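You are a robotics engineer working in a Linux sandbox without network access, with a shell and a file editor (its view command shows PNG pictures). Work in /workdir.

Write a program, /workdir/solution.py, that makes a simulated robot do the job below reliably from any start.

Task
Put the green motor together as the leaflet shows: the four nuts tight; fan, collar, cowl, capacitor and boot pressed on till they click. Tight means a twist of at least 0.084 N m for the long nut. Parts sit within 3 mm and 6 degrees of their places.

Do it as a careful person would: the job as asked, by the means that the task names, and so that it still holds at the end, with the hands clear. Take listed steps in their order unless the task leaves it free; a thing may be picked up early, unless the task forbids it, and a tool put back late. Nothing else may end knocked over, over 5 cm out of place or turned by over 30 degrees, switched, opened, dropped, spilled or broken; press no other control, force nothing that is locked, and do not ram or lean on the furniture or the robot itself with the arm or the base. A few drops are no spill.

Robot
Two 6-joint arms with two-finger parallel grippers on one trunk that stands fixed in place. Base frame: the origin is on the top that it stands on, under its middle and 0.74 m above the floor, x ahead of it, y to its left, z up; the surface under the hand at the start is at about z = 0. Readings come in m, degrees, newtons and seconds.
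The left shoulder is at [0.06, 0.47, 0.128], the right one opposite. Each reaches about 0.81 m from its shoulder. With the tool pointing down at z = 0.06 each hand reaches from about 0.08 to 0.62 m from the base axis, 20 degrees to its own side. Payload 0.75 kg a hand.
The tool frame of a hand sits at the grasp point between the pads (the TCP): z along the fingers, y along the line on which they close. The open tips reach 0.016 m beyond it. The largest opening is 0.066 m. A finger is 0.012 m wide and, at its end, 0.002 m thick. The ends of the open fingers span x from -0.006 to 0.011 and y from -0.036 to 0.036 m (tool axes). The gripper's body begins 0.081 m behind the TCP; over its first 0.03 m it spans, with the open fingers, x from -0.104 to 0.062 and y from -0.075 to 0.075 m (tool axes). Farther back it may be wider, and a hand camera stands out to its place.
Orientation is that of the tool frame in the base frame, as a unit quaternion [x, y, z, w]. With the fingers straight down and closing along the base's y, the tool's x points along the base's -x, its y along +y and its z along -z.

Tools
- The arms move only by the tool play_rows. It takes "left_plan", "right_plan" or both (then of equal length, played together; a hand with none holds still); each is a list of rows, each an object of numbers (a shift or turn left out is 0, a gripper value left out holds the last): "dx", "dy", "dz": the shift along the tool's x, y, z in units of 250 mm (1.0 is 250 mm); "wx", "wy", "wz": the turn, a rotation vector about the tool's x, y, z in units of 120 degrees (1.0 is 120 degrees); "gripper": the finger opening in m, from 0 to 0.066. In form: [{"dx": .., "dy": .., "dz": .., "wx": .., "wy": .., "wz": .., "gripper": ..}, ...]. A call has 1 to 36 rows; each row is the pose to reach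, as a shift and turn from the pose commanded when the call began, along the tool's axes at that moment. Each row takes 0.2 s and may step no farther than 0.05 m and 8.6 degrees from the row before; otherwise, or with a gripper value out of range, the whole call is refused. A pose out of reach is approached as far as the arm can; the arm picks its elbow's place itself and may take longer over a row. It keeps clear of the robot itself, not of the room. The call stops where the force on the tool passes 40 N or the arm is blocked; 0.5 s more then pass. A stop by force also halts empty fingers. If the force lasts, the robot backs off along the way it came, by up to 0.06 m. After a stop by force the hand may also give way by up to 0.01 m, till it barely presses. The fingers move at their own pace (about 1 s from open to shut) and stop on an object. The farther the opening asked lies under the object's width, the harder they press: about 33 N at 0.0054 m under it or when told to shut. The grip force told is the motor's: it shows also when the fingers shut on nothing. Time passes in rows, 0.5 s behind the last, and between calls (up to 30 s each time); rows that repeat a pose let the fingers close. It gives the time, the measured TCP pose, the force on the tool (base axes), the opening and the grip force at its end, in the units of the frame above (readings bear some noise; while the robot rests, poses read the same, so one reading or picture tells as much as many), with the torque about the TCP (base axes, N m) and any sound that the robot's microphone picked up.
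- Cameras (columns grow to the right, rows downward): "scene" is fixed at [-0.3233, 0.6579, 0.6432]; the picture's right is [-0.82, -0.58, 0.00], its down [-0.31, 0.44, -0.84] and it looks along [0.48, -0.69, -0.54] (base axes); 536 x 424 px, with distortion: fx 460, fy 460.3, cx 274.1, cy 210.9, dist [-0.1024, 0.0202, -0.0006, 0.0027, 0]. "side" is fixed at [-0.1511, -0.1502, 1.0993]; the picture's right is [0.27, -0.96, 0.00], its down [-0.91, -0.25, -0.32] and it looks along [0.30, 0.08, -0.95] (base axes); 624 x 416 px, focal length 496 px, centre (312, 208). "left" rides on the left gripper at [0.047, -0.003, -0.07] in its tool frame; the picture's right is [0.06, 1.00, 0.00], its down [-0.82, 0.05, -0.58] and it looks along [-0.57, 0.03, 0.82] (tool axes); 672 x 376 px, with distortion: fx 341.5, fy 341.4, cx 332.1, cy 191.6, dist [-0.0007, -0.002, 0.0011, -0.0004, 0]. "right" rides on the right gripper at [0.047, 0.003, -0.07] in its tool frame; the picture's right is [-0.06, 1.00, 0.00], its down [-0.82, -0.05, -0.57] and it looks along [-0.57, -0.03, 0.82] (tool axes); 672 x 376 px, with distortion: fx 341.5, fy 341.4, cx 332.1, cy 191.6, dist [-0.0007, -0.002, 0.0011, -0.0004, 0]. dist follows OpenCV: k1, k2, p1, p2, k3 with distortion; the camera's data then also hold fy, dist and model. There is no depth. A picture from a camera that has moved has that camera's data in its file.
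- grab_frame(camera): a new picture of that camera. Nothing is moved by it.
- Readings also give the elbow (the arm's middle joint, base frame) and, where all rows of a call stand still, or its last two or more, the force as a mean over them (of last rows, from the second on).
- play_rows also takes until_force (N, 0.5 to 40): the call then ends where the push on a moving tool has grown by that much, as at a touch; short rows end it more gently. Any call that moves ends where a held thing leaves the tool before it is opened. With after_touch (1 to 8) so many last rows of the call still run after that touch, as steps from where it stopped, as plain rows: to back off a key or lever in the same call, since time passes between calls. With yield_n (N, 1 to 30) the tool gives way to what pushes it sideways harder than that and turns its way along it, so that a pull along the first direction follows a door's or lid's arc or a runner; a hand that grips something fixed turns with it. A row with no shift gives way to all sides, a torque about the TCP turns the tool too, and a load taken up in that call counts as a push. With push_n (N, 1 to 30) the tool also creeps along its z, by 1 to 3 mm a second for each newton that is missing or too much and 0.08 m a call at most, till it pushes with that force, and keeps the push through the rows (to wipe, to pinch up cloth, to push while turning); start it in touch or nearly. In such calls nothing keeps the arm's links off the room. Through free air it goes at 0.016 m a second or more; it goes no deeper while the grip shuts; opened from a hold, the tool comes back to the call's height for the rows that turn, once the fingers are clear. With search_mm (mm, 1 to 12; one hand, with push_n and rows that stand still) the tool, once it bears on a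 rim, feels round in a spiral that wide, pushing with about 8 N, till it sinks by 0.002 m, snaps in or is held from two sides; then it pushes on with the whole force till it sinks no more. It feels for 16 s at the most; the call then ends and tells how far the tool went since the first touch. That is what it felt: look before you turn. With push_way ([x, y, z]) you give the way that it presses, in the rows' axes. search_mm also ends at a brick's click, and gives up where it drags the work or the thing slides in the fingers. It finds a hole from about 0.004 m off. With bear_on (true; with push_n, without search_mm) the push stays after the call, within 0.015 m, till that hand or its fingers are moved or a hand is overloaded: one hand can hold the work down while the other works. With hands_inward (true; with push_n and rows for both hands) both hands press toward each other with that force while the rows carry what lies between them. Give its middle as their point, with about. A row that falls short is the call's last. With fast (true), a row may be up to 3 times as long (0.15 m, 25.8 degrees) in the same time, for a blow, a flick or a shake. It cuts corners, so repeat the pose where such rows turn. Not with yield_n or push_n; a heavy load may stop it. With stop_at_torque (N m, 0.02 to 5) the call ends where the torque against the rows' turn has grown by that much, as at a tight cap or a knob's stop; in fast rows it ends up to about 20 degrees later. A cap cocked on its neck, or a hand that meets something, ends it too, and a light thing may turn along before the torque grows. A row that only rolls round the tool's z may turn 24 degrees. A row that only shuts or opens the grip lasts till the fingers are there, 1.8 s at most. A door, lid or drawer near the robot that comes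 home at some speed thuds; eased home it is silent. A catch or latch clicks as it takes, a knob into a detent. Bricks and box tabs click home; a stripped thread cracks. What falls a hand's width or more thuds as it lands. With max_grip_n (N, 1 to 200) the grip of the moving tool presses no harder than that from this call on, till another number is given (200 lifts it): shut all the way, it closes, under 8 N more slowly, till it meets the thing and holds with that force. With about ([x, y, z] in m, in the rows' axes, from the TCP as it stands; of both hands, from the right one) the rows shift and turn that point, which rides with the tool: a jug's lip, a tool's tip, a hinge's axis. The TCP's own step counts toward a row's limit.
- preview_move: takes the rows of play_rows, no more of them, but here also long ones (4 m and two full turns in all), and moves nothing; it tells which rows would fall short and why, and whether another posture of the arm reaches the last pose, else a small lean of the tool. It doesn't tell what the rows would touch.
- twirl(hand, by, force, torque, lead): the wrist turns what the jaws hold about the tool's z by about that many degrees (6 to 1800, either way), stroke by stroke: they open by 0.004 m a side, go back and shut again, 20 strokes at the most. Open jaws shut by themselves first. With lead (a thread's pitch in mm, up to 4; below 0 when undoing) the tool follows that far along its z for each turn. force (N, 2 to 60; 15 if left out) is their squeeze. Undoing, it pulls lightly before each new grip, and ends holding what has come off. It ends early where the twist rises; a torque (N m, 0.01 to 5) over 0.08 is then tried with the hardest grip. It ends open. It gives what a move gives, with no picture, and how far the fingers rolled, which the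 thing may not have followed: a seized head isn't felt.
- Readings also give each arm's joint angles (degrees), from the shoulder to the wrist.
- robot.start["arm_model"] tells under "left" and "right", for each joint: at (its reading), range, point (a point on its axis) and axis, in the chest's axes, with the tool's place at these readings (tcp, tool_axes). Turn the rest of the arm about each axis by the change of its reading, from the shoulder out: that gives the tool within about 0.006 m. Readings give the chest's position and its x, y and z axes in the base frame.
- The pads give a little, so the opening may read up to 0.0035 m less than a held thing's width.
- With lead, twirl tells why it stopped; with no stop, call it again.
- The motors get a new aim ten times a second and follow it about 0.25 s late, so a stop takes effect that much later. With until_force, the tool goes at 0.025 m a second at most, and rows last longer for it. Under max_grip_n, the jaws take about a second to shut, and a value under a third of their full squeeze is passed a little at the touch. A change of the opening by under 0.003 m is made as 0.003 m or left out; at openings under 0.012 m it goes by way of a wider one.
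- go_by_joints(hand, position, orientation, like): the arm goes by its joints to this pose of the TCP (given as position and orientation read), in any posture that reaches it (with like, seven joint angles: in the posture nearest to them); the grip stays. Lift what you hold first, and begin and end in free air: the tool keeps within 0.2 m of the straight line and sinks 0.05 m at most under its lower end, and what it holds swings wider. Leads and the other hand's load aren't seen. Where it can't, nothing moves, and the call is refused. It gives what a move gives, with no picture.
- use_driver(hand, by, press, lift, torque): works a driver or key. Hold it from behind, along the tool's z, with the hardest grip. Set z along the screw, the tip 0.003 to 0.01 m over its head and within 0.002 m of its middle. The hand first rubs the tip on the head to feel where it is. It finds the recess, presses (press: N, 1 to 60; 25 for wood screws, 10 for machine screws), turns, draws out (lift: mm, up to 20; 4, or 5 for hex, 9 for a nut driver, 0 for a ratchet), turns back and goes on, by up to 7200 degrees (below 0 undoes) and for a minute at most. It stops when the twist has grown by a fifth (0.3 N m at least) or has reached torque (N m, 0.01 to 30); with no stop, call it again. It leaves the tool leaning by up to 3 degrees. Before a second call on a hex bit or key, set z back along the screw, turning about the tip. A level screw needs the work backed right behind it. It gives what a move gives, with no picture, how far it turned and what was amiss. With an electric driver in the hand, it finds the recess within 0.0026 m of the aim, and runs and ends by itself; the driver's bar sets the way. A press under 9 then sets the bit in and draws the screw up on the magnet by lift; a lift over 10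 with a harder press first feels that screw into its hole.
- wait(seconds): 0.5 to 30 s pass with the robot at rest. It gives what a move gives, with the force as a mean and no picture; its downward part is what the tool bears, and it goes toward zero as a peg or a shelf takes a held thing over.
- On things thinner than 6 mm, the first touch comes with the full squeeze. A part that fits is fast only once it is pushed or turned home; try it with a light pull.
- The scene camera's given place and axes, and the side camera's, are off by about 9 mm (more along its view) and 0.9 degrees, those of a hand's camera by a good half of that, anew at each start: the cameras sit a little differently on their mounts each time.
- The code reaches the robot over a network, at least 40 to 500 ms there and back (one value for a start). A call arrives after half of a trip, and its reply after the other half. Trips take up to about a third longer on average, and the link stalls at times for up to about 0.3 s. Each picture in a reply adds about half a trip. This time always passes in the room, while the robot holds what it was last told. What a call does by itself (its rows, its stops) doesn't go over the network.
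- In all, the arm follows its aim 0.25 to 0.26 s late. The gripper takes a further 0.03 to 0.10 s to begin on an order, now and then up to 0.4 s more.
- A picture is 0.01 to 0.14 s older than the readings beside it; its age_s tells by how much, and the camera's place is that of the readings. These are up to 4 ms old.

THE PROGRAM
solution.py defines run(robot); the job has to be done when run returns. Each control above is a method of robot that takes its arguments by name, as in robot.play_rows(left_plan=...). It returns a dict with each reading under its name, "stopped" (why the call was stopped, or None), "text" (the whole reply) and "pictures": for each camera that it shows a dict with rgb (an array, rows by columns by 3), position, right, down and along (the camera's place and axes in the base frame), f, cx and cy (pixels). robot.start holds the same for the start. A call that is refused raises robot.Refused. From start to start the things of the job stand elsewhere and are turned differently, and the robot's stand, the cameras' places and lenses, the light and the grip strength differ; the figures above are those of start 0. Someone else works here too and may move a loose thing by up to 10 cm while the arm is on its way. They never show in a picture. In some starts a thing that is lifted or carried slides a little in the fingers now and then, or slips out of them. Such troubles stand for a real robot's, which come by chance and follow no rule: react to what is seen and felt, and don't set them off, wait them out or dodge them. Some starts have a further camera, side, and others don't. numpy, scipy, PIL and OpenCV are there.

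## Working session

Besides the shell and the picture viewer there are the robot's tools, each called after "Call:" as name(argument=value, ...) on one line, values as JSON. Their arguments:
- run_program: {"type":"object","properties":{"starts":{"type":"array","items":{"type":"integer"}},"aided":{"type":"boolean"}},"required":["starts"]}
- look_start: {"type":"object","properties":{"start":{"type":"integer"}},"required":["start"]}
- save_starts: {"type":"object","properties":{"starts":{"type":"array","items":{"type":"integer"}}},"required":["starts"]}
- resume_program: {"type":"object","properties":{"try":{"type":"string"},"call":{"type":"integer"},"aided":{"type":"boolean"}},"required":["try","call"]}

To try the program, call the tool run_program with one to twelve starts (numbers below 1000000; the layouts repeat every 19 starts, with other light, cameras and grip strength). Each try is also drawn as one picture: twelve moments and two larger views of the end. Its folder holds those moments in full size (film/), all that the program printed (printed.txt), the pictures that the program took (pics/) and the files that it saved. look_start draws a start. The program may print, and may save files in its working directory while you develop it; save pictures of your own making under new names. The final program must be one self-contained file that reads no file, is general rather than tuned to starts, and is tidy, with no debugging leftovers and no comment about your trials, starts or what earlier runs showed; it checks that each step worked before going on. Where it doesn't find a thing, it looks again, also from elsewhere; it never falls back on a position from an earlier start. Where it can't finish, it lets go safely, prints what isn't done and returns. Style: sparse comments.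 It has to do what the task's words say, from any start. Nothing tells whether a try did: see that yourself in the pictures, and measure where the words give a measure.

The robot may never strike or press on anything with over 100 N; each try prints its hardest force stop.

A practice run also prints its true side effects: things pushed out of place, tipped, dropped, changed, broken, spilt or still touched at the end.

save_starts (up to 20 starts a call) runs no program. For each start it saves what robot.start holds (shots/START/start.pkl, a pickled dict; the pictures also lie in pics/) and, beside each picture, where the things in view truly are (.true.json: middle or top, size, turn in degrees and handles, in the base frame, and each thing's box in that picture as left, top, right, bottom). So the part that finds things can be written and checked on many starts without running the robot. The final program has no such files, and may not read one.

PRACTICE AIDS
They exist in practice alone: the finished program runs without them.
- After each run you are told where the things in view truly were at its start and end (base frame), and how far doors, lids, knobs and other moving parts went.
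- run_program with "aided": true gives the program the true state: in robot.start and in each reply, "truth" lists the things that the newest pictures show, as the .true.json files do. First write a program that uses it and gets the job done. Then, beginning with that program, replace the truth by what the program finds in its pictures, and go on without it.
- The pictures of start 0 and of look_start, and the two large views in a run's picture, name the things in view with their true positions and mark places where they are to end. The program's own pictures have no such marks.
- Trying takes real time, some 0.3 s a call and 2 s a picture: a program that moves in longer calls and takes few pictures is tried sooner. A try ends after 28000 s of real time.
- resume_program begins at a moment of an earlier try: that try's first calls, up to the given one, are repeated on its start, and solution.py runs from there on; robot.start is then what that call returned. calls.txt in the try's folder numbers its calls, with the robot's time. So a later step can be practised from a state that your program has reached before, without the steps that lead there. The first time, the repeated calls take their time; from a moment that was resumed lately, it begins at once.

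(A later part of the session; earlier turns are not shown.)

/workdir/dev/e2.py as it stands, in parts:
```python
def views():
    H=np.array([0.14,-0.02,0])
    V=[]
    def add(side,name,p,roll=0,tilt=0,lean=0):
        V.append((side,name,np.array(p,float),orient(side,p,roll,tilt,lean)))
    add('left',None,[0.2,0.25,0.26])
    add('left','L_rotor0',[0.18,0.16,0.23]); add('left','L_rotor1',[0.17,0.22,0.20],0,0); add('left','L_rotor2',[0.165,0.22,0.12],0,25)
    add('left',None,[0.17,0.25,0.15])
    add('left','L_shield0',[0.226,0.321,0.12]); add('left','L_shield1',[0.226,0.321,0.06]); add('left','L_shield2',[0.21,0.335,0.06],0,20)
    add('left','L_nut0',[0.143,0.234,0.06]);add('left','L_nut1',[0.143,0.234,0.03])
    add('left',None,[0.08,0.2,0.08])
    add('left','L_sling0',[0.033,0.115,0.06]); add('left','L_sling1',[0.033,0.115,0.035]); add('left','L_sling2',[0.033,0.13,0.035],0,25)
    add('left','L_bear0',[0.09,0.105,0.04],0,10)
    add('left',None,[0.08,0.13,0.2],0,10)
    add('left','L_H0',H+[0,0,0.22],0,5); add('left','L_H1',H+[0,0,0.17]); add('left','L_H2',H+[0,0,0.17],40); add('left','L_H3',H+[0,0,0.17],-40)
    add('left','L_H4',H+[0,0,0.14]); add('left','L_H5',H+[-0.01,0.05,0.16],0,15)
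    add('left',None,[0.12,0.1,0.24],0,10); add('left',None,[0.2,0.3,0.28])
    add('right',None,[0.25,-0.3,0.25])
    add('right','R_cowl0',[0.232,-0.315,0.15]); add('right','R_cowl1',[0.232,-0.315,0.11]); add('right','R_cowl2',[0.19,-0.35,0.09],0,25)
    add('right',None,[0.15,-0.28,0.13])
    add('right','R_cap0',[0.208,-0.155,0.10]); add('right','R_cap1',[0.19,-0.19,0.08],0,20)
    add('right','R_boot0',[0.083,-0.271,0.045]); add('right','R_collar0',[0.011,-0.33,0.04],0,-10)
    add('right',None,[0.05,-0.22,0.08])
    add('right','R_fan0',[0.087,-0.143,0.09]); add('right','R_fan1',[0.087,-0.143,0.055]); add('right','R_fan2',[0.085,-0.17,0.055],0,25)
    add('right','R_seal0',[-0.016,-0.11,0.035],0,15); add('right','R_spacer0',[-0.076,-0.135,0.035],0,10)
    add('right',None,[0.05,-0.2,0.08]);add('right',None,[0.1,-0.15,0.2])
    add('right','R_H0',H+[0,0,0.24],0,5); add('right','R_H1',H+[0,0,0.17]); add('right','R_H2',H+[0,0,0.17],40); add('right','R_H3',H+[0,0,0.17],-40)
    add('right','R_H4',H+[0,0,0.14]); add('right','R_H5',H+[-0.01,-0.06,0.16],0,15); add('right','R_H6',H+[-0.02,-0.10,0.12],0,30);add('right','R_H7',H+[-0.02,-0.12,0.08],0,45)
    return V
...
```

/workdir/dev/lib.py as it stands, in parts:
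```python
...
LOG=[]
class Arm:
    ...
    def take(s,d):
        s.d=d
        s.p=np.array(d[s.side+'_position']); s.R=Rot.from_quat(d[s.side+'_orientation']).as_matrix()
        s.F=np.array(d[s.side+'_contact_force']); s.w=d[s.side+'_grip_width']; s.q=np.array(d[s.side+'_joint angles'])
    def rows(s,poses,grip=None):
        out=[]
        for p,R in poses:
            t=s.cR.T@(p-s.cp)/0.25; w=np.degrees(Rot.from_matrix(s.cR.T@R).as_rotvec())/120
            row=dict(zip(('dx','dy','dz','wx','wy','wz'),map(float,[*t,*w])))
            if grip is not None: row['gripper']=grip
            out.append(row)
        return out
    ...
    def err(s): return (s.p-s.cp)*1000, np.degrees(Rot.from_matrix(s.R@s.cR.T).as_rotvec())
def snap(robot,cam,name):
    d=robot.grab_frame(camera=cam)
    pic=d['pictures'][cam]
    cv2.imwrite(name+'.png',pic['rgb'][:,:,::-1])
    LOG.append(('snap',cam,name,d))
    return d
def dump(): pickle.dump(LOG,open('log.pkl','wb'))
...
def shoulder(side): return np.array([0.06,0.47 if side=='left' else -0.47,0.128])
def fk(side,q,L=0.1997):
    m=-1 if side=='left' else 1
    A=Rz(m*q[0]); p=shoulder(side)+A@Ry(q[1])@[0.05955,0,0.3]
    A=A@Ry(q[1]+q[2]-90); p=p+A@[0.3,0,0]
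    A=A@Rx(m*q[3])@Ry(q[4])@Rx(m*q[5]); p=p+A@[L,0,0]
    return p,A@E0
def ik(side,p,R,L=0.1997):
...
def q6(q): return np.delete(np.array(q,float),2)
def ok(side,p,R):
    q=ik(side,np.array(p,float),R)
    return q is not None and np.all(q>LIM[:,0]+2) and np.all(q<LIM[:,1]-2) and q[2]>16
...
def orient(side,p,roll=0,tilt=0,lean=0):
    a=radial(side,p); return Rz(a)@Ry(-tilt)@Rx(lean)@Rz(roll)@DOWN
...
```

```bash
cd /workdir; cat > dev/t.py <<'E'
import sys; sys.path.insert(0,'dev')
from lib import *
prev=None
np.set_printoptions(precision=2, suppress=True, linewidth=200,formatter={'float':lambda x:f'{x:6.2f}'})
for e in pickle.load(open('runs/004_start0/log.pkl','rb')):
    if e[0]=='play' and e[1]=='right':
        d=e[-1]; q=q6(d['right_joint angles'])
        qc=ik('right',e[2],e[3])
        if prev is not None: print('dq',np.clip(qc-prev,-99,99),'err',(q-qc),'r %.2f'%np.hypot(*(e[2]-shoulder('right'))[:2]))
        prev=qc
E
python3 dev/t.py
cat > dev/tri.py <<'E'
import sys; sys.path.insert(0,'dev')
from lib import *; from cam import Cam
cams,P,obs,e=pickle.load(open('dev/ba004.pkl','rb'))
def tri(*o):
    A=np.zeros((3,3));b=np.zeros(3)
    for n,u,v in o:
        c=cams[n]; d=c.ray([671-u,375-v]);M=np.eye(3)-np.outer(d,d);A+=M;b+=M@c.c
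    p=np.linalg.solve(A,b); return p*1000,[np.round(np.linalg.norm(cams[n].pix(p)-[671-u,375-v]),1) for n,u,v in o]
if __name__=='__main__':
    print('stud far right',tri(('R_H0',382,245),('R_H1',403,158),('R_H4',419,101),('R_H5',386,90),('R_H7',391,71)))
    print('stud far left',tri(('R_H0',238,269),('R_H1',206,184),('R_H4',181,124),('R_H5',229,97),('R_H6',259,65)))
    print('stud near left',tri(('R_H5',221,214),('R_H6',251,87),('R_H7',271,38),('R_H2',145,303)))
    print('stud near right',tri(('R_H4',546,339),('R_H6',451,87),('R_H7',444,46),('R_H3',494,245)))
    print('hole',tri(('R_H1',322,329),('R_H4',324,311),('R_H2',321,320),('R_H3',328,331)))
    print('cup',tri(('R_H5',358,366),('R_H6',371,250),('R_H7',383,161)))
    print('plate corner',tri(('R_H6',489,341),('R_H7',513,305),('R_cap0',268,186)))
E
python3 dev/tri.py
```

```text
dq [  0.20  -2.57  21.41  -0.00 -18.84  -0.00] err [ -0.02   0.26  -0.05  -0.40   0.39   0.20] r 0.23
dq [  0.00   2.86   5.76   0.00  -8.62   0.00] err [ -0.02  -0.51  -0.21  -0.40   0.41   0.20] r 0.23
dq [  0.69 -30.82  25.48   0.00 -19.66   0.00] err [ -0.01   0.31  -0.29  -0.80   0.18  -0.00] r 0.18
dq [ 21.94  24.82 -24.84   0.00  25.02  -0.00] err [  0.15  -0.21   0.75  -0.90   0.06   0.50] r 0.21
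dq [  0.18  28.30 -22.18  -0.00  -6.12  -0.00] err [  0.27  -0.11   0.83  -0.90   0.27   0.80] r 0.35
dq [  0.26 -16.01  25.04  -0.00 -29.03  -0.00] err [ -0.30   0.50   0.09  -0.80   0.51   0.10] r 0.31
dq [ 18.31  -4.62   9.64   0.00  14.99   0.00] err [ -0.61   0.62  -0.14  -1.10   0.42   0.40] r 0.20
dq [ 25.88  -2.27   3.87  -0.00   8.41   0.00] err [ -0.49   0.29   0.09  -0.90   0.41   0.60] r 0.15
dq [-17.00   7.31 -16.63  -0.00  -0.69  -0.00] err [  0.11  -0.12   1.02  -0.80   0.40   0.10] r 0.25
dq [ -7.01  12.98 -16.53   0.00   3.54  -0.00] err [  0.22  -0.01   0.85  -0.70   0.16   0.10] r 0.33
dq [  0.00   3.52   3.30   0.00  -6.82  -0.00] err [  0.12  -0.12   0.14  -0.80   0.18   0.10] r 0.33
dq [ -0.04 -16.83  23.88  -0.00 -32.05   0.00] err [ -0.14   0.61  -0.04  -1.30   0.83   0.50] r 0.30
dq [ 16.68  18.18 -19.28  -0.00  11.10   0.00] err [ -0.42   0.03   1.24  -1.00   0.03   0.60] r 0.37
dq [ 10.17   1.18  -2.57  -0.00   6.39   0.00] err [ -0.30   0.25   1.21  -0.90   0.14   0.60] r 0.36
dq [-19.97 -15.31   7.43   0.00  17.88  -0.00] err [  0.38   0.65   0.18  -0.90   0.16   0.30] r 0.27
dq [ -9.25   2.19 -26.70   0.00  24.51  -0.00] err [  0.53   0.46   0.48  -0.70   0.25   0.20] r 0.32
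dq [ -2.96  23.18 -37.24  -0.00   9.06   0.00] err [  0.58   0.69   0.12  -0.60   0.79   0.20] r 0.46
dq [  0.00   3.31   8.29   0.00  -6.59   0.00] err [  0.48   0.28   0.03  -0.70   0.29   0.20] r 0.46
dq [  0.00   0.00   0.00  -0.00  -0.00 -40.00] err [  0.48   0.28   0.33  -0.70  -0.01   0.40] r 0.46
dq [  0.00   0.00   0.00   0.00  -0.00  80.00] err [  0.48   0.48   0.33  -0.80  -0.01  -0.20] r 0.46
dq [  0.00   0.71   4.68   0.00  -5.39 -40.00] err [  0.38   0.17   0.25  -0.60   0.18   0.50] r 0.46
dq [ -0.09 -21.52  26.94   0.00 -20.42   0.00] err [  0.38   1.29   0.12  -1.00   0.49   0.50] r 0.40
dq [  0.45 -12.05  25.34  -0.00 -28.29  -0.00] err [ -0.27   0.84   0.18  -1.00   0.28   0.20] r 0.36
dq [ -0.58  -1.55  18.57  -0.00 -32.01   0.00] err [ -0.20   0.49  -0.09  -4.50   0.90   3.80] r 0.34
stud far right (array([178.6318,  18.5077, 127.372 ]), [np.float64(1.2), np.float64(1.3), np.float64(2.4), np.float64(0.6), np.float64(1.1)])
stud far left (array([100.1058,  19.218 , 126.8772]), [np.float64(0.3), np.float64(0.7), np.float64(0.4), np.float64(1.2), np.float64(1.2)])
stud near left (array([100.4471, -59.5256, 128.0918]), [np.float64(1.5), np.float64(0.7), np.float64(0.7), np.float64(2.2)])
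stud near right (array([179.0777, -59.6032, 127.2781]), [np.float64(1.9), np.float64(1.9), np.float64(3.2), np.float64(4.5)])
hole (array([139.7651, -20.2208,  33.7017]), [np.float64(1.1), np.float64(1.1), np.float64(2.4), np.float64(1.1)])
cup (array([140.8117, -92.9439,  76.8544]), [np.float64(3.5), np.float64(2.8), np.float64(4.1)])
plate corner (array([206.7565, -89.2561,   9.3938]), [np.float64(2.5), np.float64(0.3), np.float64(2.1)])
```

```bash
cd /workdir; cat > dev/crop.py <<'E'
import sys,cv2,numpy as np
# crop.py out cols scale file:u,v,w,h ...   (pixels of the turned picture)
out,cols,sc=sys.argv[1],int(sys.argv[2]),float(sys.argv[3]); ims=[]
for a in sys.argv[4:]:
    f,b=a.split(':'); u,v,w,h=map(int,b.split(','))
    im=cv2.imread(f)[::-1,::-1]; im=cv2.copyMakeBorder(im,200,200,200,200,0)[200+v-h//2:200+v+h//2,200+u-w//2:200+u+w//2]
    ims.append(cv2.resize(im,None,fx=sc,fy=sc,interpolation=cv2.INTER_CUBIC))
h=max(i.shape[0] for i in ims); w=max(i.shape[1] for i in ims)
ims=[cv2.copyMakeBorder(i,0,h-i.shape[0],0,w-i.shape[1],0) for i in ims]
while len(ims)%cols: ims.append(np.zeros_like(ims[0]))
cv2.imwrite(out,np.vstack([np.hstack(ims[i:i+cols]) for i in range(0,len(ims),cols)]))
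E
cat > dev/ortho.py <<'E'
import sys; sys.path.insert(0,'dev')
from lib import *; from cam import Cam
def section(c,centre,rr,z0,z1,s=6):
    "picture mapped on the upright plane through the axis that faces the camera"
    v=np.array(centre)/1000-c.c[:2]; D=np.linalg.norm(v); v/=D; u=np.array([v[1],-v[0]])
    a=np.arange(-rr,rr,1/s); z=np.arange(z1,z0,-1/s)
    P=np.zeros((len(z),len(a),3)); P[...,:2]=np.array(centre)+a[None,:,None]*u; P[...,2]=z[:,None]
    uv=c.pix(P/1000).astype(np.float32); im=cv2.remap(c.rgb[:,:,::-1],uv[...,0],uv[...,1],cv2.INTER_CUBIC)
    im=(255*(im/255.)**0.75).astype(np.uint8)
    for zz in range(int(np.ceil(z0/5)*5),int(z1),5):
        y=int((z1-zz)*s); cv2.line(im,(0,y),(12 if zz%10 else 24,y),(0,255,255),1)
        if zz%10==0: cv2.putText(im,str(zz),(26,y+4),0,0.4,(0,255,255),1); 
        for aa in range(-int(rr/5)*5,int(rr),5): cv2.circle(im,(int((aa+rr)*s),y),1,(0,0,255) if aa%10 or zz%10 else (255,0,255),-1)
    return im
if __name__=='__main__':
    cams=pickle.load(open('dev/ba004.pkl','rb'))[0]
    a=section(cams['R_H7'],(139.8,-20.2),75,-5,135); b=section(cams['L_rotor2'],(180,155),35,20,160); b2=section(cams['R_H5'],(180.7,154.5),30,20,160)
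    cv2.imwrite('v/a.png',np.hstack([a,b,b2]))
E
python3 dev/ortho.py
```

```text
(no output)
```

View /workdir/v/a.png

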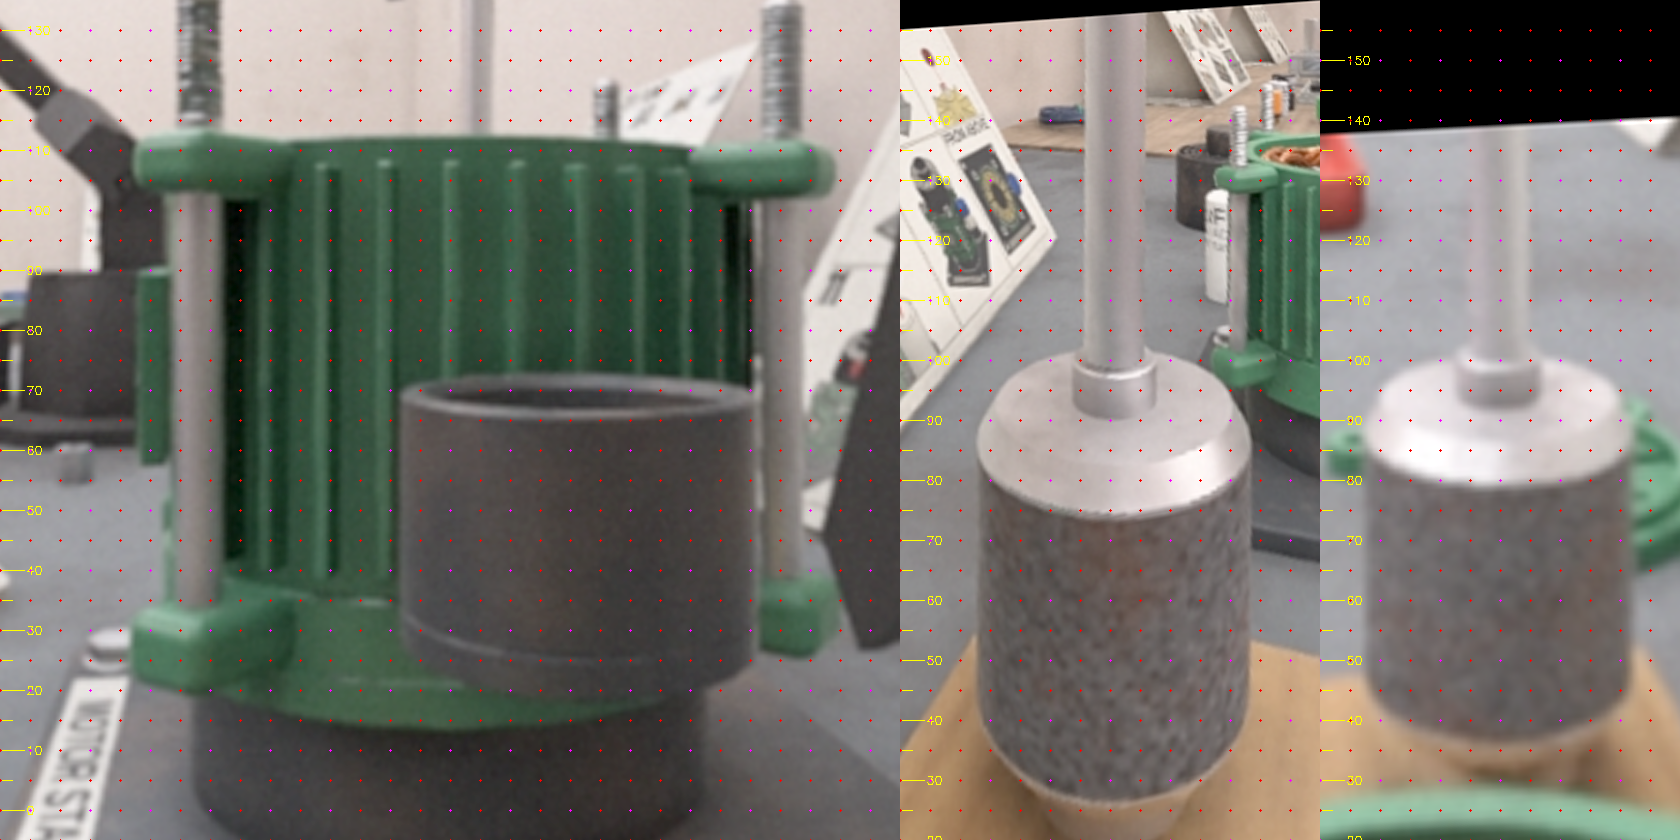

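```bash
cd /workdir; cat > dev/e3.py <<'E'
def polar(side,az,r,z):
    a=np.radians(-az if side=='left' else az); return shoulder(side)*[1,1,0]+[r*np.cos(a),r*np.sin(a),z]
def both(A,T,grip=None,hold=1):
    qa={s:ik(s,A[s].cp,A[s].cR) for s in T}; qb={s:ik(s,*T[s]) for s in T}
    for s in T: assert ok(s,*T[s]),(s,T[s],qb[s])
    n=1
    while True:
        ps={s:[fk(s,qa[s]+(qb[s]-qa[s])*k/n) for k in range(n+1)] for s in T}
        if all(np.linalg.norm(a[0]-b[0])<0.045 and Rot.from_matrix(a[1].T@b[1]).magnitude()<np.radians(8.4) for s in T for a,b in zip(ps[s],ps[s][1:])): break
        n+=1
    d=A['left'].r.play_rows(**{s+'_plan':A[s].rows(ps[s][1:]+[ps[s][-1]]*hold,grip) for s in T})
    for s in T:
        A[s].take(d); A[s].cp,A[s].cR=T[s]
        LOG.append(('play',s,A[s].cp,A[s].cR,grip,{},d)); print(s,(q6(A[s].q)-qb[s]).round(2),(qb[s]-qa[s]).round(0),d['stopped'],[d[k] for k in d if 'reach' in k])
def run(robot):
    print(time.time())
    LOG.append(('start',robot.start))
    A={s:Arm(robot,s) for s in ('left','right')}
    rot=[t for t in robot.start['truth'] if 'rotor' in t['name']][0]['centre']
    H=np.array([rot[0]-0.04,rot[1]-0.175,0])
    print(robot.preview_move(left_plan=[dict(dz=-0.02)])['text'])
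    print(robot.preview_move(left_plan=[dict(dz=0.0)],right_plan=[dict(dy=2.0,dx=1.0)])['text'])
    for s in A:
        p=A[s].p+[0,0,0.002]; R=Rot.from_quat(Rot.from_matrix(A[s].R).as_quat()).as_matrix()
        try:
            d=robot.go_by_joints(hand=s,position=p.tolist(),orientation=Rot.from_matrix(R).as_quat().tolist()); A[s].take(d); A[s].cp,A[s].cR=p,R
            print(d['clock'],A[s].err(),[l for l in d['text'].split('\n') if not l.startswith(('left_','right_','chest'))])
        except robot.Refused as e: print(e)
    k=0
    for az,r,z,tilt,g in ((55,0.2,0.25,-10,None),(100,0.16,0.25,-10,None),(100,0.30,0.23,-10,0.04),(70,0.34,0.25,0,0.02),(80,0.24,0.25,10,0.0)):
        both(A,{s:(polar(s,az,r,z),orient(s,polar(s,az,r,z),0,tilt)) for s in A},g,hold=1 if g is None else 4)
        for s in A: snap(robot,s,f'{s}_s{k}')
        k+=1
    for s in ('right','left'):
        u=H-shoulder(s); u[2]=0; u/=np.linalg.norm(u)
        for j,(back,z,roll,tilt) in enumerate(((0.07,0.22,0,0),(0.03,0.205,50,8),(0.03,0.205,-50,8),(0.12,0.22,0,15))):
            p=H-u*back+[0,0,z]
            both(A,{s:(p,orient(s,p,roll,tilt))},0.066); snap(robot,s,f'{s}_h{j}')
        p=polar(s,80,0.24,0.25); both(A,{s:(p,orient(s,p))})
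    dump(); print(time.time())
E
cat dev/lib.py dev/e3.py > solution.py; python3 -c "
from solution import *
for H in ([.14,-.02,0],[.19,-.07,0],[.19,-.02,0]):
  for s in ('right','left'):
        H=np.array(H);u=H-shoulder(s); u[2]=0; u/=np.linalg.norm(u)
        for j,(back,z,roll,tilt) in enumerate(((0.07,0.22,0,0),(0.03,0.205,50,8),(0.03,0.205,-50,8),(0.12,0.22,0,15))):
            p=H-u*back+[0,0,z]; print(ok(s,p,orient(s,p,roll,tilt)),end=' ')
for az,r,z,tilt,g in ((55,0.2,0.25,-10,None),(100,0.16,0.25,-10,None),(100,0.30,0.23,-10,0.04),(70,0.34,0.25,0,0.02),(80,0.24,0.25,10,0.0)):
  s='left';print(ok(s,polar(s,az,r,z),orient(s,polar(s,az,r,z),0,tilt)))
"
```

```text
True True True True True True True True True True True True True True True True True True True True True True True True True
True
True
True
True
```

Call:
run_program(starts=[0,7,2,14], aided=true)

```text
start 0: the program ran to its end; ended at 35 s after 37 calls; force stops 0; side effects: none; picture: runs/005_start0/film.png
truly, at the start (base frame, m): cleaned rotor middle [0.18, 0.155, 0.091], turned -90.0 degrees; white grease slinger middle [0.033, 0.115, 0.004], turned -114.0 degrees; sealed motor bearing middle [0.105, 0.096, 0.004], turned -101.0 degrees; green end shield middle [0.226, 0.321, 0.012], turned -85.0 degrees; black dust seal middle [-0.016, -0.101, 0.004], turned -105.0 degrees; brass spacer middle [-0.076, -0.132, 0.004], turned -65.0 degrees; long nut middle [0.143, 0.234, 0.007], turned -99.0 degrees; long nut middle [0.044, 0.288, 0.007], turned -93.0 degrees; long nut middle [-0.03, 0.096, 0.007], turned -67.0 degrees; long nut middle [0.091, 0.324, 0.007], turned -66.0 degrees; yellow cooling fan middle [0.087, -0.143, 0.011], turned -81.0 degrees; red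 fan collar middle [0.011, -0.345, 0.005], turned -126.0 degrees; black fan cowl middle [0.232, -0.315, 0.034], turned -112.0 degrees; white motor capacitor middle [0.208, -0.155, 0.028], turned -60.0 degrees; blue capacitor boot middle [0.083, -0.271, 0.008], turned -61.0 degrees; winding wire coil middle [0.5, -0.4, 0.009], turned -70.0 degrees
truly, at the end (base frame, m): cleaned rotor middle [0.18, 0.155, 0.091], turned -90.0 degrees; white grease slinger middle [0.033, 0.115, 0.004], turned -114.0 degrees; sealed motor bearing middle [0.105, 0.096, 0.004], turned -101.0 degrees; green end shield middle [0.226, 0.321, 0.012], turned -85.0 degrees; black dust seal middle [-0.016, -0.101, 0.004], turned -105.0 degrees; brass spacer middle [-0.076, -0.132, 0.004], turned -65.0 degrees; long nut middle [0.143, 0.234, 0.007], turned -99.0 degrees; long nut middle [0.044, 0.288, 0.007], turned -93.0 degrees; long nut middle [-0.03, 0.096, 0.007], turned -67.0 degrees; long nut middle [0.091, 0.324, 0.007], turned -66.0 degrees; yellow cooling fan middle [0.087, -0.143, 0.011], turned -81.0 degrees; red fan collar middle [0.011, -0.345, 0.005], turned -126.0 degrees; black fan cowl middle [0.232, -0.315, 0.034], turned -112.0 degrees; white motor capacitor middle [0.208, -0.155, 0.028], turned -60.0 degrees; blue capacitor boot middle [0.083, -0.271, 0.008], turned -61.0 degrees; motor leaflet middle [0.401, 0.007, 0.133], turned -82.0 degrees
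1798471371.8078876
every row is in reach
right hand would fall short: row 1 (row 1: joint 5 at its end (1 is at the shoulder); short by 0.055 m and 0.0 degrees; no clear posture reaches the last pose from here; it does with the tool turned by [30.0, 0.0, 0.0] degrees about the base axes)
0.9 (array([-0.1,  0.5, -3. ]), array([0.3445, 0.4579, 0.114 ])) ['clock: 0.9']
1.7 (array([-0.7, -0.1, -2.9]), array([0.0023, 0.6873, 0.1153])) ['clock: 1.7']
left [-0.1   0.73 -0.06 -0.2   0.03  0.3 ] [ 26.  -1.  12.   0.  -2. -29.] None []
right [-0.1   0.83  0.24  0.1  -0.07  0.1 ] [55. -4. 19. -0. -6. -0.] None []
left [-0.1   0.45  0.07 -0.2  -0.02  0.  ] [45. -8.  5.  0.  2.  0.] None []
right [-0.7   0.35  0.37  0.   -0.22 -0.4 ] [45. -8.  5.  0.  2.  0.] None []
left [ 0.3   0.11  1.3  -0.   -0.2   0.3 ] [  0.  26. -19.   0.  -7.   0.] None []
right [-0.1   0.21  1.1  -0.   -0.1  -0.3 ] [  0.  26. -19.   0.  -7.   0.] None []
left [ 0.1   0.3   1.04 -0.   -0.05 -0.  ] [-30.   1.  -6.   0.  -5.   0.] None []
right [ 0.4   0.2   0.94 -0.1   0.15 -0.1 ] [-30.   1.  -6.   0.  -5.   0.] None []
left [-0.1   0.71  0.23  0.    0.15 -0.1 ] [ 10. -25.  24.  -0.  -8.  -0.] None []
right [-0.3   0.81  0.03  0.1   0.15 -0.1 ] [ 10. -25.  24.  -0.  -8.  -0.] None []
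right [ 0.08  0.29  1.12 -0.1  -0.11  0.2 ] [ -0.  34. -29.   0.   4.   0.] None []
right [ 0.08  0.22  0.72 -0.   -0.04  0.1 ] [  0.   2.  -0.   0. -10. -50.] None []
right [ 0.08  0.62  0.62  0.    0.06 -0.5 ] [  0.   0.   0.  -0.   0. 100.] None []
right [-0.02  1.04  0.22  0.    0.25  0.5 ] [  0. -22.  23.  -0.  -8. -50.] None []
right [-0.2   0.89  0.14  0.1  -0.04  0.2 ] [ 0. -9.  0.  0. 23. -0.] None []
left [0.07 0.34 1.02 0.   0.05 0.2 ] [  1.  42. -40.  -0.   7.  -0.] None []
left [ 0.17  0.56  0.75  0.    0.39 -0.5 ] [  0.   2.  -0.   0. -10.  50.] None []
left [ 0.17  0.56  0.65 -0.2  -0.11  0.3 ] [   0.    0.    0.    0.    0. -100.] None []
left [-0.13  1.55 -0.15 -0.1   0.4  -0.2 ] [  0. -22.  26.   0. -11.  50.] None []
left [ 0.2   0.99 -0.06 -0.2  -0.14 -0.3 ] [ -1. -16.   8.  -0.  23.   0.] None []
1798471458.606429

start 7: the program ran to its end; ended at 42 s after 37 calls; force stops 0; side effects: none; picture: runs/005_start7/film.png
truly, at the start (base frame, m): cleaned rotor middle [0.23, 0.105, 0.091], turned -90.0 degrees; white grease slinger middle [0.233, 0.032, 0.004], turned -103.0 degrees; sealed motor bearing middle [0.046, 0.085, 0.004], turned -62.0 degrees; green end shield middle [0.268, 0.221, 0.012], turned -63.0 degrees; black dust seal middle [0.064, -0.232, 0.004], turned -96.0 degrees; brass spacer middle [0.138, -0.289, 0.004], turned -67.0 degrees; long nut middle [0.173, 0.112, 0.007], turned -92.0 degrees; long nut middle [0.088, 0.134, 0.007], turned -94.0 degrees; long nut middle [0.1, 0.036, 0.007], turned -62.0 degrees; long nut middle [0.046, 0.248, 0.007], turned -104.0 degrees; yellow cooling fan middle [0.041, -0.149, 0.011], turned -114.0 degrees; red fan collar middle [0.032, -0.319, 0.005], turned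 -80.0 degrees; black fan cowl middle [0.257, -0.348, 0.034], turned -68.0 degrees; white motor capacitor middle [0.195, -0.187, 0.028], turned -125.0 degrees; blue capacitor boot middle [0.222, -0.248, 0.008], turned -91.0 degrees; motor leaflet middle [0.476, 0.021, 0.133], turned -82.0 degrees
truly, at the end (base frame, m): cleaned rotor middle [0.23, 0.105, 0.091], turned -90.0 degrees; white grease slinger middle [0.233, 0.032, 0.004], turned -103.0 degrees; sealed motor bearing middle [0.046, 0.085, 0.004], turned -62.0 degrees; green end shield middle [0.268, 0.221, 0.012], turned -63.0 degrees; black dust seal middle [0.064, -0.232, 0.004], turned -96.0 degrees; brass spacer middle [0.138, -0.289, 0.004], turned -67.0 degrees; long nut middle [0.173, 0.112, 0.007], turned -92.0 degrees; long nut middle [0.088, 0.134, 0.007], turned -94.0 degrees; long nut middle [0.1, 0.036, 0.007], turned -62.0 degrees; long nut middle [0.046, 0.248, 0.007], turned -104.0 degrees; yellow cooling fan middle [0.041, -0.149, 0.011], turned -114.0 degrees; red fan collar middle [0.032, -0.319, 0.005], turned -80.0 degrees; black fan cowl middle [0.257, -0.348, 0.034], turned -68.0 degrees; white motor capacitor middle [0.195, -0.187, 0.028], turned -125.0 degrees; blue capacitor boot middle [0.222, -0.248, 0.008], turned -91.0 degrees; motor leaflet middle [0.476, 0.021, 0.133], turned -82.0 degrees
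1798471371.246699
every row is in reach
right hand would fall short: row 1 (row 1: joint 5 at its end (1 is at the shoulder); short by 0.528 m and 0.0 degrees; no clear posture reaches the last pose from here)
1.2 (array([-0.4,  0.1, -3.7]), array([ 0.3442,  0.458 , -0.0005])) ['clock: 1.2']
2.2 (array([ 0.1, -0.3, -6. ]), array([-0.8033,  0.3405,  0.0014])) ['clock: 2.2']
left [-0.4   0.73  0.04  0.   -0.27  0.2 ] [ 22. -20.  23.  -0.   6. -33.] None []
right [0.   0.53 0.24 0.1  0.03 0.  ] [ -7. -55.  74.  -0. -10. -62.] None []
left [-0.8   0.45  0.07  0.    0.08 -0.1 ] [45. -8.  5.  0.  2.  0.] None []
right [-0.6   0.35  0.17  0.   -0.22  0.  ] [45. -8.  5.  0.  2.  0.] None []
left [-0.3   0.21  0.9  -0.1   0.1   0.  ] [  0.  26. -19.   0.  -7.   0.] None []
right [-0.3   0.01  1.1  -0.1  -0.   -0.3 ] [  0.  26. -19.   0.  -7.   0.] None []
left [ 0.1   0.3   0.84 -0.    0.15 -0.1 ] [-30.   1.  -6.   0.  -5.   0.] None []
right [ 0.1   0.2   0.84 -0.    0.25 -0.3 ] [-30.   1.  -6.   0.  -5.   0.] None []
left [-0.6   0.61 -0.07  0.1   0.35 -0.1 ] [ 10. -25.  24.  -0.  -8.  -0.] None []
right [-0.5   0.61  0.13  0.1   0.15  0.1 ] [ 10. -25.  24.  -0.  -8.  -0.] None []
right [ 0.4   0.07  1.13 -0.   -0.21 -0.2 ] [ -8.  27. -20.   0.   3.   0.] None []
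right [0.2  0.49 0.55 0.1  0.36 0.2 ] [  0.   2.   0.  -0. -11. -50.] None []
right [ 0.2   0.49  0.55  0.1   0.26 -0.3 ] [  0.   0.   0.   0.   0. 100.] None []
right [0.2  0.85 0.25 0.1  0.1  0.2 ] [  0. -22.  20.   0.  -6. -50.] None []
right [-0.6   0.69  1.04  0.   -0.14 -0.  ] [ 8. -2. -6. -0. 22. -0.] None []
left [ 0.34 -0.07  1.75 -0.1  -0.28 -0.4 ] [ -4.  56. -61.  -0.  15.  -0.] None []
left [ 0.24  0.47  1.09  0.1  -0.06 -0.5 ] [  0.   3.  -1.   0. -10.  50.] None []
left [ 0.24  0.87  0.49  0.2  -0.06  0.1 ] [   0.    0.    0.    0.    0. -100.] None []
left [ 0.24  1.51  0.13  0.1   0.26 -0.3 ] [  0. -25.  35.   0. -17.  50.] None []
left [-0.3   0.69  0.34  0.1  -0.24  0.1 ] [  4. -27.  21.  -0.  21.   0.] None []
1798471464.921306

start 2: the program ran to its end; ended at 37 s after 37 calls; force stops 0; side effects: none; picture: runs/005_start2/film.png
truly, at the start (base frame, m): cleaned rotor middle [0.23, 0.155, 0.091], turned -90.0 degrees; white grease slinger middle [0.106, 0.034, 0.004], turned -86.0 degrees; sealed motor bearing middle [0.103, 0.094, 0.004], turned -84.0 degrees; green end shield middle [0.221, 0.268, 0.012], turned -81.0 degrees; black dust seal middle [0.177, -0.233, 0.004], turned -78.0 degrees; brass spacer middle [0.018, -0.136, 0.004], turned -104.0 degrees; long nut middle [0.034, 0.141, 0.007], turned -75.0 degrees; long nut middle [0.018, 0.251, 0.007], turned -108.0 degrees; long nut middle [0.091, 0.189, 0.007], turned -101.0 degrees; long nut middle [0.172, 0.347, 0.007], turned -96.0 degrees; yellow cooling fan middle [0.149, -0.137, 0.011], turned -84.0 degrees; red fan collar middle [0.113, -0.282, 0.005], turned -97.0 degrees; black fan cowl middle [0.342, -0.289, 0.034], turned -79.0 degrees;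 white motor capacitor middle [0.227, -0.17, 0.028], turned -97.0 degrees; blue capacitor boot middle [0.199, -0.335, 0.008], turned -118.0 degrees; stripped grey stator middle [0.56, 0.44, 0.024], turned -70.0 degrees
truly, at the end (base frame, m): cleaned rotor middle [0.23, 0.155, 0.091], turned -90.0 degrees; white grease slinger middle [0.106, 0.034, 0.004], turned -86.0 degrees; sealed motor bearing middle [0.103, 0.094, 0.004], turned -84.0 degrees; green end shield middle [0.221, 0.268, 0.012], turned -81.0 degrees; black dust seal middle [0.177, -0.233, 0.004], turned -78.0 degrees; brass spacer middle [0.018, -0.136, 0.004], turned -104.0 degrees; long nut middle [0.034, 0.141, 0.007], turned -75.0 degrees; long nut middle [0.018, 0.251, 0.007], turned -108.0 degrees; long nut middle [0.091, 0.189, 0.007], turned -101.0 degrees; long nut middle [0.172, 0.347, 0.007], turned -96.0 degrees; yellow cooling fan middle [0.149, -0.137, 0.011], turned -84.0 degrees; red fan collar middle [0.113, -0.282, 0.005], turned -97.0 degrees; black fan cowl middle [0.342, -0.289, 0.034], turned -79.0 degrees; white motor capacitor middle [0.227, -0.17, 0.028], turned -97.0 degrees; blue capacitor boot middle [0.199, -0.335, 0.008], turned -118.0 degrees; motor leaflet middle [0.413, 0.052, 0.133], turned -85.0 degrees
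1798471371.678187
every row is in reach
right hand would fall short: row 1 (row 1: joint 5 at its end (1 is at the shoulder); short by 0.052 m and 0.0 degrees; no clear posture reaches the last pose from here; it does with the tool turned by [30.0, 0.0, 0.0] degrees about the base axes)
1.0 (array([-0.3,  0.3, -3.2]), array([0.115 , 0.4582, 0.0009])) ['clock: 1.0']
1.8 (array([-0.4,  0.1, -2.5]), array([-0.0008,  0.573 ,  0.114 ])) ['clock: 1.8']
left [-0.1   0.63  0.34  0.   -0.27  0.6 ] [ 29. -12.  15.   0.   6. -26.] None []
right [-0.6   0.53  0.34 -0.2   0.13  0.1 ] [55. -4. 19.  0. -6.  0.] None []
left [-0.7  -0.05  0.47  0.   -0.12 -0.4 ] [45. -8.  5.  0.  2.  0.] None []
right [-0.3  -0.35  0.87  0.1  -0.02 -0.3 ] [45. -8.  5.  0.  2.  0.] None []
left [-0.6   0.61  0.5  -0.1   0.4  -0.7 ] [  0.  26. -19.   0.  -7.   0.] None []
right [ 0.2  -0.19  1.5  -0.   -0.    0.2 ] [  0.  26. -19.   0.  -7.   0.] None []
left [ 0.2   0.1   0.44 -0.    0.85 -0.2 ] [-30.   1.  -6.   0.  -5.   0.] None []
right [ 0.   -0.1   1.24 -0.1   0.25 -0.2 ] [-30.   1.  -6.   0.  -5.   0.] None []
left [-0.2   0.81  0.33 -0.1  -0.05 -0.  ] [ 10. -25.  24.  -0.  -8.  -0.] None []
right [-0.2   0.81 -0.37  0.    0.35 -0.1 ] [ 10. -25.  24.  -0.  -8.  -0.] None []
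right [ 0.91  0.26  0.94  0.   -0.    0.3 ] [ -6.  37. -32.  -0.   5.   0.] None []
right [ 0.41  0.29  0.94 -0.2   0.07  0.3 ] [  0.   2.  -0.   0. -10. -50.] None []
right [ 0.21  0.59  0.64  0.    0.17 -0.5 ] [  0.   0.   0.  -0.  -0. 100.] None []
right [ 0.21  1.01  0.19 -0.    0.2   0.2 ] [  0. -22.  24.   0.  -9. -50.] None []
right [-0.5   0.29  1.14  0.   -0.84  0.1 ] [  6. -11.   3.  -0.  23.   0.] None []
left [ 0.36  0.31  1.53 -0.   -0.64 -0.2 ] [ -5.  45. -43.   0.   8.   0.] None []
left [ 0.26  0.42  0.97 -0.1  -0.09 -0.4 ] [  0.   2.  -0.  -0. -10.  50.] None []
left [ 0.26  0.62  0.67 -0.1   0.11  0.6 ] [   0.    0.    0.    0.    0. -100.] None []
left [ 0.36  1.19  0.4  -0.2   0.2   0.1 ] [  0. -22.  28.  -0. -12.  50.] None []
left [-0.6   0.49  0.84  0.1  -0.64 -0.1 ] [  5. -18.  10.   0.  23.  -0.] None []
1798471456.374943

start 14: the program crashed; ended at 2 s after 4 calls; force stops 0; side effects: none; picture: runs/005_start14/film.png
truly, at the start (base frame, m): cleaned rotor middle [0.18, 0.155, 0.091], turned -90.0 degrees; white grease slinger middle [0.047, 0.105, 0.004], turned -70.0 degrees; sealed motor bearing middle [-0.053, 0.078, 0.004], turned -80.0 degrees; green end shield middle [0.194, 0.26, 0.012], turned -89.0 degrees; black dust seal middle [-0.004, -0.108, 0.004], turned -87.0 degrees; brass spacer middle [-0.07, -0.236, 0.004], turned -73.0 degrees; long nut middle [0.12, 0.091, 0.007], turned -74.0 degrees; long nut middle [0.031, 0.176, 0.007], turned -122.0 degrees; long nut middle [-0.041, 0.141, 0.007], turned -87.0 degrees; long nut middle [0.011, 0.255, 0.007], turned -92.0 degrees; yellow cooling fan middle [0.12, -0.192, 0.011], turned -70.0 degrees; red fan collar middle [0.124, -0.327, 0.005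], turned -107.0 degrees; black fan cowl middle [0.311, -0.332, 0.034], turned -80.0 degrees; white motor capacitor middle [0.203, -0.146, 0.028], turned -93.0 degrees; blue capacitor boot middle [0.179, -0.287, 0.008], turned -121.0 degrees; motor leaflet middle [0.418, 0.097, 0.133], turned -81.0 degrees
truly, at the end (base frame, m): cleaned rotor middle [0.18, 0.155, 0.091], turned -90.0 degrees; white grease slinger middle [0.047, 0.105, 0.004], turned -70.0 degrees; sealed motor bearing middle [-0.053, 0.078, 0.004], turned -80.0 degrees; green end shield middle [0.194, 0.26, 0.012], turned -89.0 degrees; black dust seal middle [-0.004, -0.108, 0.004], turned -87.0 degrees; brass spacer middle [-0.07, -0.236, 0.004], turned -73.0 degrees; long nut middle [0.12, 0.091, 0.007], turned -74.0 degrees; long nut middle [0.031, 0.176, 0.007], turned -122.0 degrees; long nut middle [-0.041, 0.141, 0.007], turned -87.0 degrees; long nut middle [0.011, 0.255, 0.007], turned -92.0 degrees; yellow cooling fan middle [0.12, -0.192, 0.011], turned -70.0 degrees; red fan collar middle [0.124, -0.327, 0.005], turned -107.0 degrees; black fan cowl middle [0.311, -0.332, 0.034], turned -80.0 degrees; white motor capacitor middle [0.203, -0.146, 0.028], turned -93.0 degrees; blue capacitor boot middle [0.179, -0.287, 0.008], turned -121.0 degrees; motor leaflet middle [0.418, 0.097, 0.133], turned -81.0 degrees
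1798471370.8773355
every row is in reach
right hand would fall short: row 1 (row 1: joint 5 at its end (1 is at the shoulder); short by 0.556 m and 0.0 degrees; no clear posture reaches the last pose from here)
0.9 (array([ 0. ,  0. , -3.8]), array([ 0.4579,  0.4588, -0.0014])) ['clock: 0.9']
1.7 (array([ 0.2,  0.8, -5.9]), array([-0.4595,  0.4576,  0.1123])) ['clock: 1.7']
Traceback (most recent call last):
  File "solution.py", line 117, in run
    both(A,{s:(polar(s,az,r,z),orient(s,polar(s,az,r,z),0,tilt)) for s in A},g,hold=1 if g is None else 4)
    ~~~~^^^^^^^^^^^^^^^^^^^^^^^^^^^^^^^^^^^^^^^^^^^^^^^^^^^^^^^^^^^^^^^^^^^^^^^^^^^^^^^^^^^^^^^^^^^^^^^^^^
  File "solution.py", line 94, in both
    ps={s:[fk(s,qa[s]+(qb[s]-qa[s])*k/n) for k in range(n+1)] for s in T}
                       ~~~~~^~~~~~
TypeError: unsupported operand type(s) for -: 'float' and 'NoneType'
```

```bash
cd /workdir; for d in runs/00[5-8]*; do echo $d; head -1 $d/printed.txt; tail -1 $d/printed.txt; done; cat runs/005*/printed.txt
```

```text
runs/005_start0
1798471371.8078876
1798471458.606429
runs/005_start14
1798471370.8773355
TypeError: unsupported operand type(s) for -: 'float' and 'NoneType'
runs/005_start2
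1798471371.678187
1798471456.374943
runs/005_start7
1798471371.246699
1798471464.921306
1798471371.8078876
every row is in reach
right hand would fall short: row 1 (row 1: joint 5 at its end (1 is at the shoulder); short by 0.055 m and 0.0 degrees; no clear posture reaches the last pose from here; it does with the tool turned by [30.0, 0.0, 0.0] degrees about the base axes)
0.9 (array([-0.1,  0.5, -3. ]), array([0.3445, 0.4579, 0.114 ])) ['clock: 0.9']
1.7 (array([-0.7, -0.1, -2.9]), array([0.0023, 0.6873, 0.1153])) ['clock: 1.7']
left [-0.1   0.73 -0.06 -0.2   0.03  0.3 ] [ 26.  -1.  12.   0.  -2. -29.] None []
right [-0.1   0.83  0.24  0.1  -0.07  0.1 ] [55. -4. 19. -0. -6. -0.] None []
left [-0.1   0.45  0.07 -0.2  -0.02  0.  ] [45. -8.  5.  0.  2.  0.] None []
right [-0.7   0.35  0.37  0.   -0.22 -0.4 ] [45. -8.  5.  0.  2.  0.] None []
left [ 0.3   0.11  1.3  -0.   -0.2   0.3 ] [  0.  26. -19.   0.  -7.   0.] None []
right [-0.1   0.21  1.1  -0.   -0.1  -0.3 ] [  0.  26. -19.   0.  -7.   0.] None []
left [ 0.1   0.3   1.04 -0.   -0.05 -0.  ] [-30.   1.  -6.   0.  -5.   0.] None []
right [ 0.4   0.2   0.94 -0.1   0.15 -0.1 ] [-30.   1.  -6.   0.  -5.   0.] None []
left [-0.1   0.71  0.23  0.    0.15 -0.1 ] [ 10. -25.  24.  -0.  -8.  -0.] None []
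right [-0.3   0.81  0.03  0.1   0.15 -0.1 ] [ 10. -25.  24.  -0.  -8.  -0.] None []
right [ 0.08  0.29  1.12 -0.1  -0.11  0.2 ] [ -0.  34. -29.   0.   4.   0.] None []
right [ 0.08  0.22  0.72 -0.   -0.04  0.1 ] [  0.   2.  -0.   0. -10. -50.] None []
right [ 0.08  0.62  0.62  0.    0.06 -0.5 ] [  0.   0.   0.  -0.   0. 100.] None []
right [-0.02  1.04  0.22  0.    0.25  0.5 ] [  0. -22.  23.  -0.  -8. -50.] None []
right [-0.2   0.89  0.14  0.1  -0.04  0.2 ] [ 0. -9.  0.  0. 23. -0.] None []
left [0.07 0.34 1.02 0.   0.05 0.2 ] [  1.  42. -40.  -0.   7.  -0.] None []
left [ 0.17  0.56  0.75  0.    0.39 -0.5 ] [  0.   2.  -0.   0. -10.  50.] None []
left [ 0.17  0.56  0.65 -0.2  -0.11  0.3 ] [   0.    0.    0.    0.    0. -100.] None []
left [-0.13  1.55 -0.15 -0.1   0.4  -0.2 ] [  0. -22.  26.   0. -11.  50.] None []
left [ 0.2   0.99 -0.06 -0.2  -0.14 -0.3 ] [ -1. -16.   8.  -0.  23.   0.] None []
1798471458.606429
1798471370.8773355
every row is in reach
right hand would fall short: row 1 (row 1: joint 5 at its end (1 is at the shoulder); short by 0.556 m and 0.0 degrees; no clear posture reaches the last pose from here)
0.9 (array([ 0. ,  0. , -3.8]), array([ 0.4579,  0.4588, -0.0014])) ['clock: 0.9']
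1.7 (array([ 0.2,  0.8, -5.9]), array([-0.4595,  0.4576,  0.1123])) ['clock: 1.7']
Traceback (most recent call last):
  File "solution.py", line 117, in run
    both(A,{s:(polar(s,az,r,z),orient(s,polar(s,az,r,z),0,tilt)) for s in A},g,hold=1 if g is None else 4)
    ~~~~^^^^^^^^^^^^^^^^^^^^^^^^^^^^^^^^^^^^^^^^^^^^^^^^^^^^^^^^^^^^^^^^^^^^^^^^^^^^^^^^^^^^^^^^^^^^^^^^^^
  File "solution.py", line 94, in both
    ps={s:[fk(s,qa[s]+(qb[s]-qa[s])*k/n) for k in range(n+1)] for s in T}
                       ~~~~~^~~~~~
TypeError: unsupported operand type(s) for -: 'float' and 'NoneType'
1798471371.678187
every row is in reach
right hand would fall short: row 1 (row 1: joint 5 at its end (1 is at the shoulder); short by 0.052 m and 0.0 degrees; no clear posture reaches the last pose from here; it does with the tool turned by [30.0, 0.0, 0.0] degrees about the base axes)
1.0 (array([-0.3,  0.3, -3.2]), array([0.115 , 0.4582, 0.0009])) ['clock: 1.0']
1.8 (array([-0.4,  0.1, -2.5]), array([-0.0008,  0.573 ,  0.114 ])) ['clock: 1.8']
left [-0.1   0.63  0.34  0.   -0.27  0.6 ] [ 29. -12.  15.   0.   6. -26.] None []
right [-0.6   0.53  0.34 -0.2   0.13  0.1 ] [55. -4. 19.  0. -6.  0.] None []
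left [-0.7  -0.05  0.47  0.   -0.12 -0.4 ] [45. -8.  5.  0.  2.  0.] None []
right [-0.3  -0.35  0.87  0.1  -0.02 -0.3 ] [45. -8.  5.  0.  2.  0.] None []
left [-0.6   0.61  0.5  -0.1   0.4  -0.7 ] [  0.  26. -19.   0.  -7.   0.] None []
right [ 0.2  -0.19  1.5  -0.   -0.    0.2 ] [  0.  26. -19.   0.  -7.   0.] None []
left [ 0.2   0.1   0.44 -0.    0.85 -0.2 ] [-30.   1.  -6.   0.  -5.   0.] None []
right [ 0.   -0.1   1.24 -0.1   0.25 -0.2 ] [-30.   1.  -6.   0.  -5.   0.] None []
left [-0.2   0.81  0.33 -0.1  -0.05 -0.  ] [ 10. -25.  24.  -0.  -8.  -0.] None []
right [-0.2   0.81 -0.37  0.    0.35 -0.1 ] [ 10. -25.  24.  -0.  -8.  -0.] None []
right [ 0.91  0.26  0.94  0.   -0.    0.3 ] [ -6.  37. -32.  -0.   5.   0.] None []
right [ 0.41  0.29  0.94 -0.2   0.07  0.3 ] [  0.   2.  -0.   0. -10. -50.] None []
right [ 0.21  0.59  0.64  0.    0.17 -0.5 ] [  0.   0.   0.  -0.  -0. 100.] None []
right [ 0.21  1.01  0.19 -0.    0.2   0.2 ] [  0. -22.  24.   0.  -9. -50.] None []
right [-0.5   0.29  1.14  0.   -0.84  0.1 ] [  6. -11.   3.  -0.  23.   0.] None []
left [ 0.36  0.31  1.53 -0.   -0.64 -0.2 ] [ -5.  45. -43.   0.   8.   0.] None []
left [ 0.26  0.42  0.97 -0.1  -0.09 -0.4 ] [  0.   2.  -0.  -0. -10.  50.] None []
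left [ 0.26  0.62  0.67 -0.1   0.11  0.6 ] [   0.    0.    0.    0.    0. -100.] None []
left [ 0.36  1.19  0.4  -0.2   0.2   0.1 ] [  0. -22.  28.  -0. -12.  50.] None []
left [-0.6   0.49  0.84  0.1  -0.64 -0.1 ] [  5. -18.  10.   0.  23.  -0.] None []
1798471456.374943
1798471371.246699
every row is in reach
right hand would fall short: row 1 (row 1: joint 5 at its end (1 is at the shoulder); short by 0.528 m and 0.0 degrees; no clear posture reaches the last pose from here)
1.2 (array([-0.4,  0.1, -3.7]), array([ 0.3442,  0.458 , -0.0005])) ['clock: 1.2']
2.2 (array([ 0.1, -0.3, -6. ]), array([-0.8033,  0.3405,  0.0014])) ['clock: 2.2']
left [-0.4   0.73  0.04  0.   -0.27  0.2 ] [ 22. -20.  23.  -0.   6. -33.] None []
right [0.   0.53 0.24 0.1  0.03 0.  ] [ -7. -55.  74.  -0. -10. -62.] None []
left [-0.8   0.45  0.07  0.    0.08 -0.1 ] [45. -8.  5.  0.  2.  0.] None []
right [-0.6   0.35  0.17  0.   -0.22  0.  ] [45. -8.  5.  0.  2.  0.] None []
left [-0.3   0.21  0.9  -0.1   0.1   0.  ] [  0.  26. -19.   0.  -7.   0.] None []
right [-0.3   0.01  1.1  -0.1  -0.   -0.3 ] [  0.  26. -19.   0.  -7.   0.] None []
left [ 0.1   0.3   0.84 -0.    0.15 -0.1 ] [-30.   1.  -6.   0.  -5.   0.] None []
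right [ 0.1   0.2   0.84 -0.    0.25 -0.3 ] [-30.   1.  -6.   0.  -5.   0.] None []
left [-0.6   0.61 -0.07  0.1   0.35 -0.1 ] [ 10. -25.  24.  -0.  -8.  -0.] None []
right [-0.5   0.61  0.13  0.1   0.15  0.1 ] [ 10. -25.  24.  -0.  -8.  -0.] None []
right [ 0.4   0.07  1.13 -0.   -0.21 -0.2 ] [ -8.  27. -20.   0.   3.   0.] None []
right [0.2  0.49 0.55 0.1  0.36 0.2 ] [  0.   2.   0.  -0. -11. -50.] None []
right [ 0.2   0.49  0.55  0.1   0.26 -0.3 ] [  0.   0.   0.   0.   0. 100.] None []
right [0.2  0.85 0.25 0.1  0.1  0.2 ] [  0. -22.  20.   0.  -6. -50.] None []
right [-0.6   0.69  1.04  0.   -0.14 -0.  ] [ 8. -2. -6. -0. 22. -0.] None []
left [ 0.34 -0.07  1.75 -0.1  -0.28 -0.4 ] [ -4.  56. -61.  -0.  15.  -0.] None []
left [ 0.24  0.47  1.09  0.1  -0.06 -0.5 ] [  0.   3.  -1.   0. -10.  50.] None []
left [ 0.24  0.87  0.49  0.2  -0.06  0.1 ] [   0.    0.    0.    0.    0. -100.] None []
left [ 0.24  1.51  0.13  0.1   0.26 -0.3 ] [  0. -25.  35.   0. -17.  50.] None []
left [-0.3   0.69  0.34  0.1  -0.24  0.1 ] [  4. -27.  21.  -0.  21.   0.] None []
1798471464.921306
```

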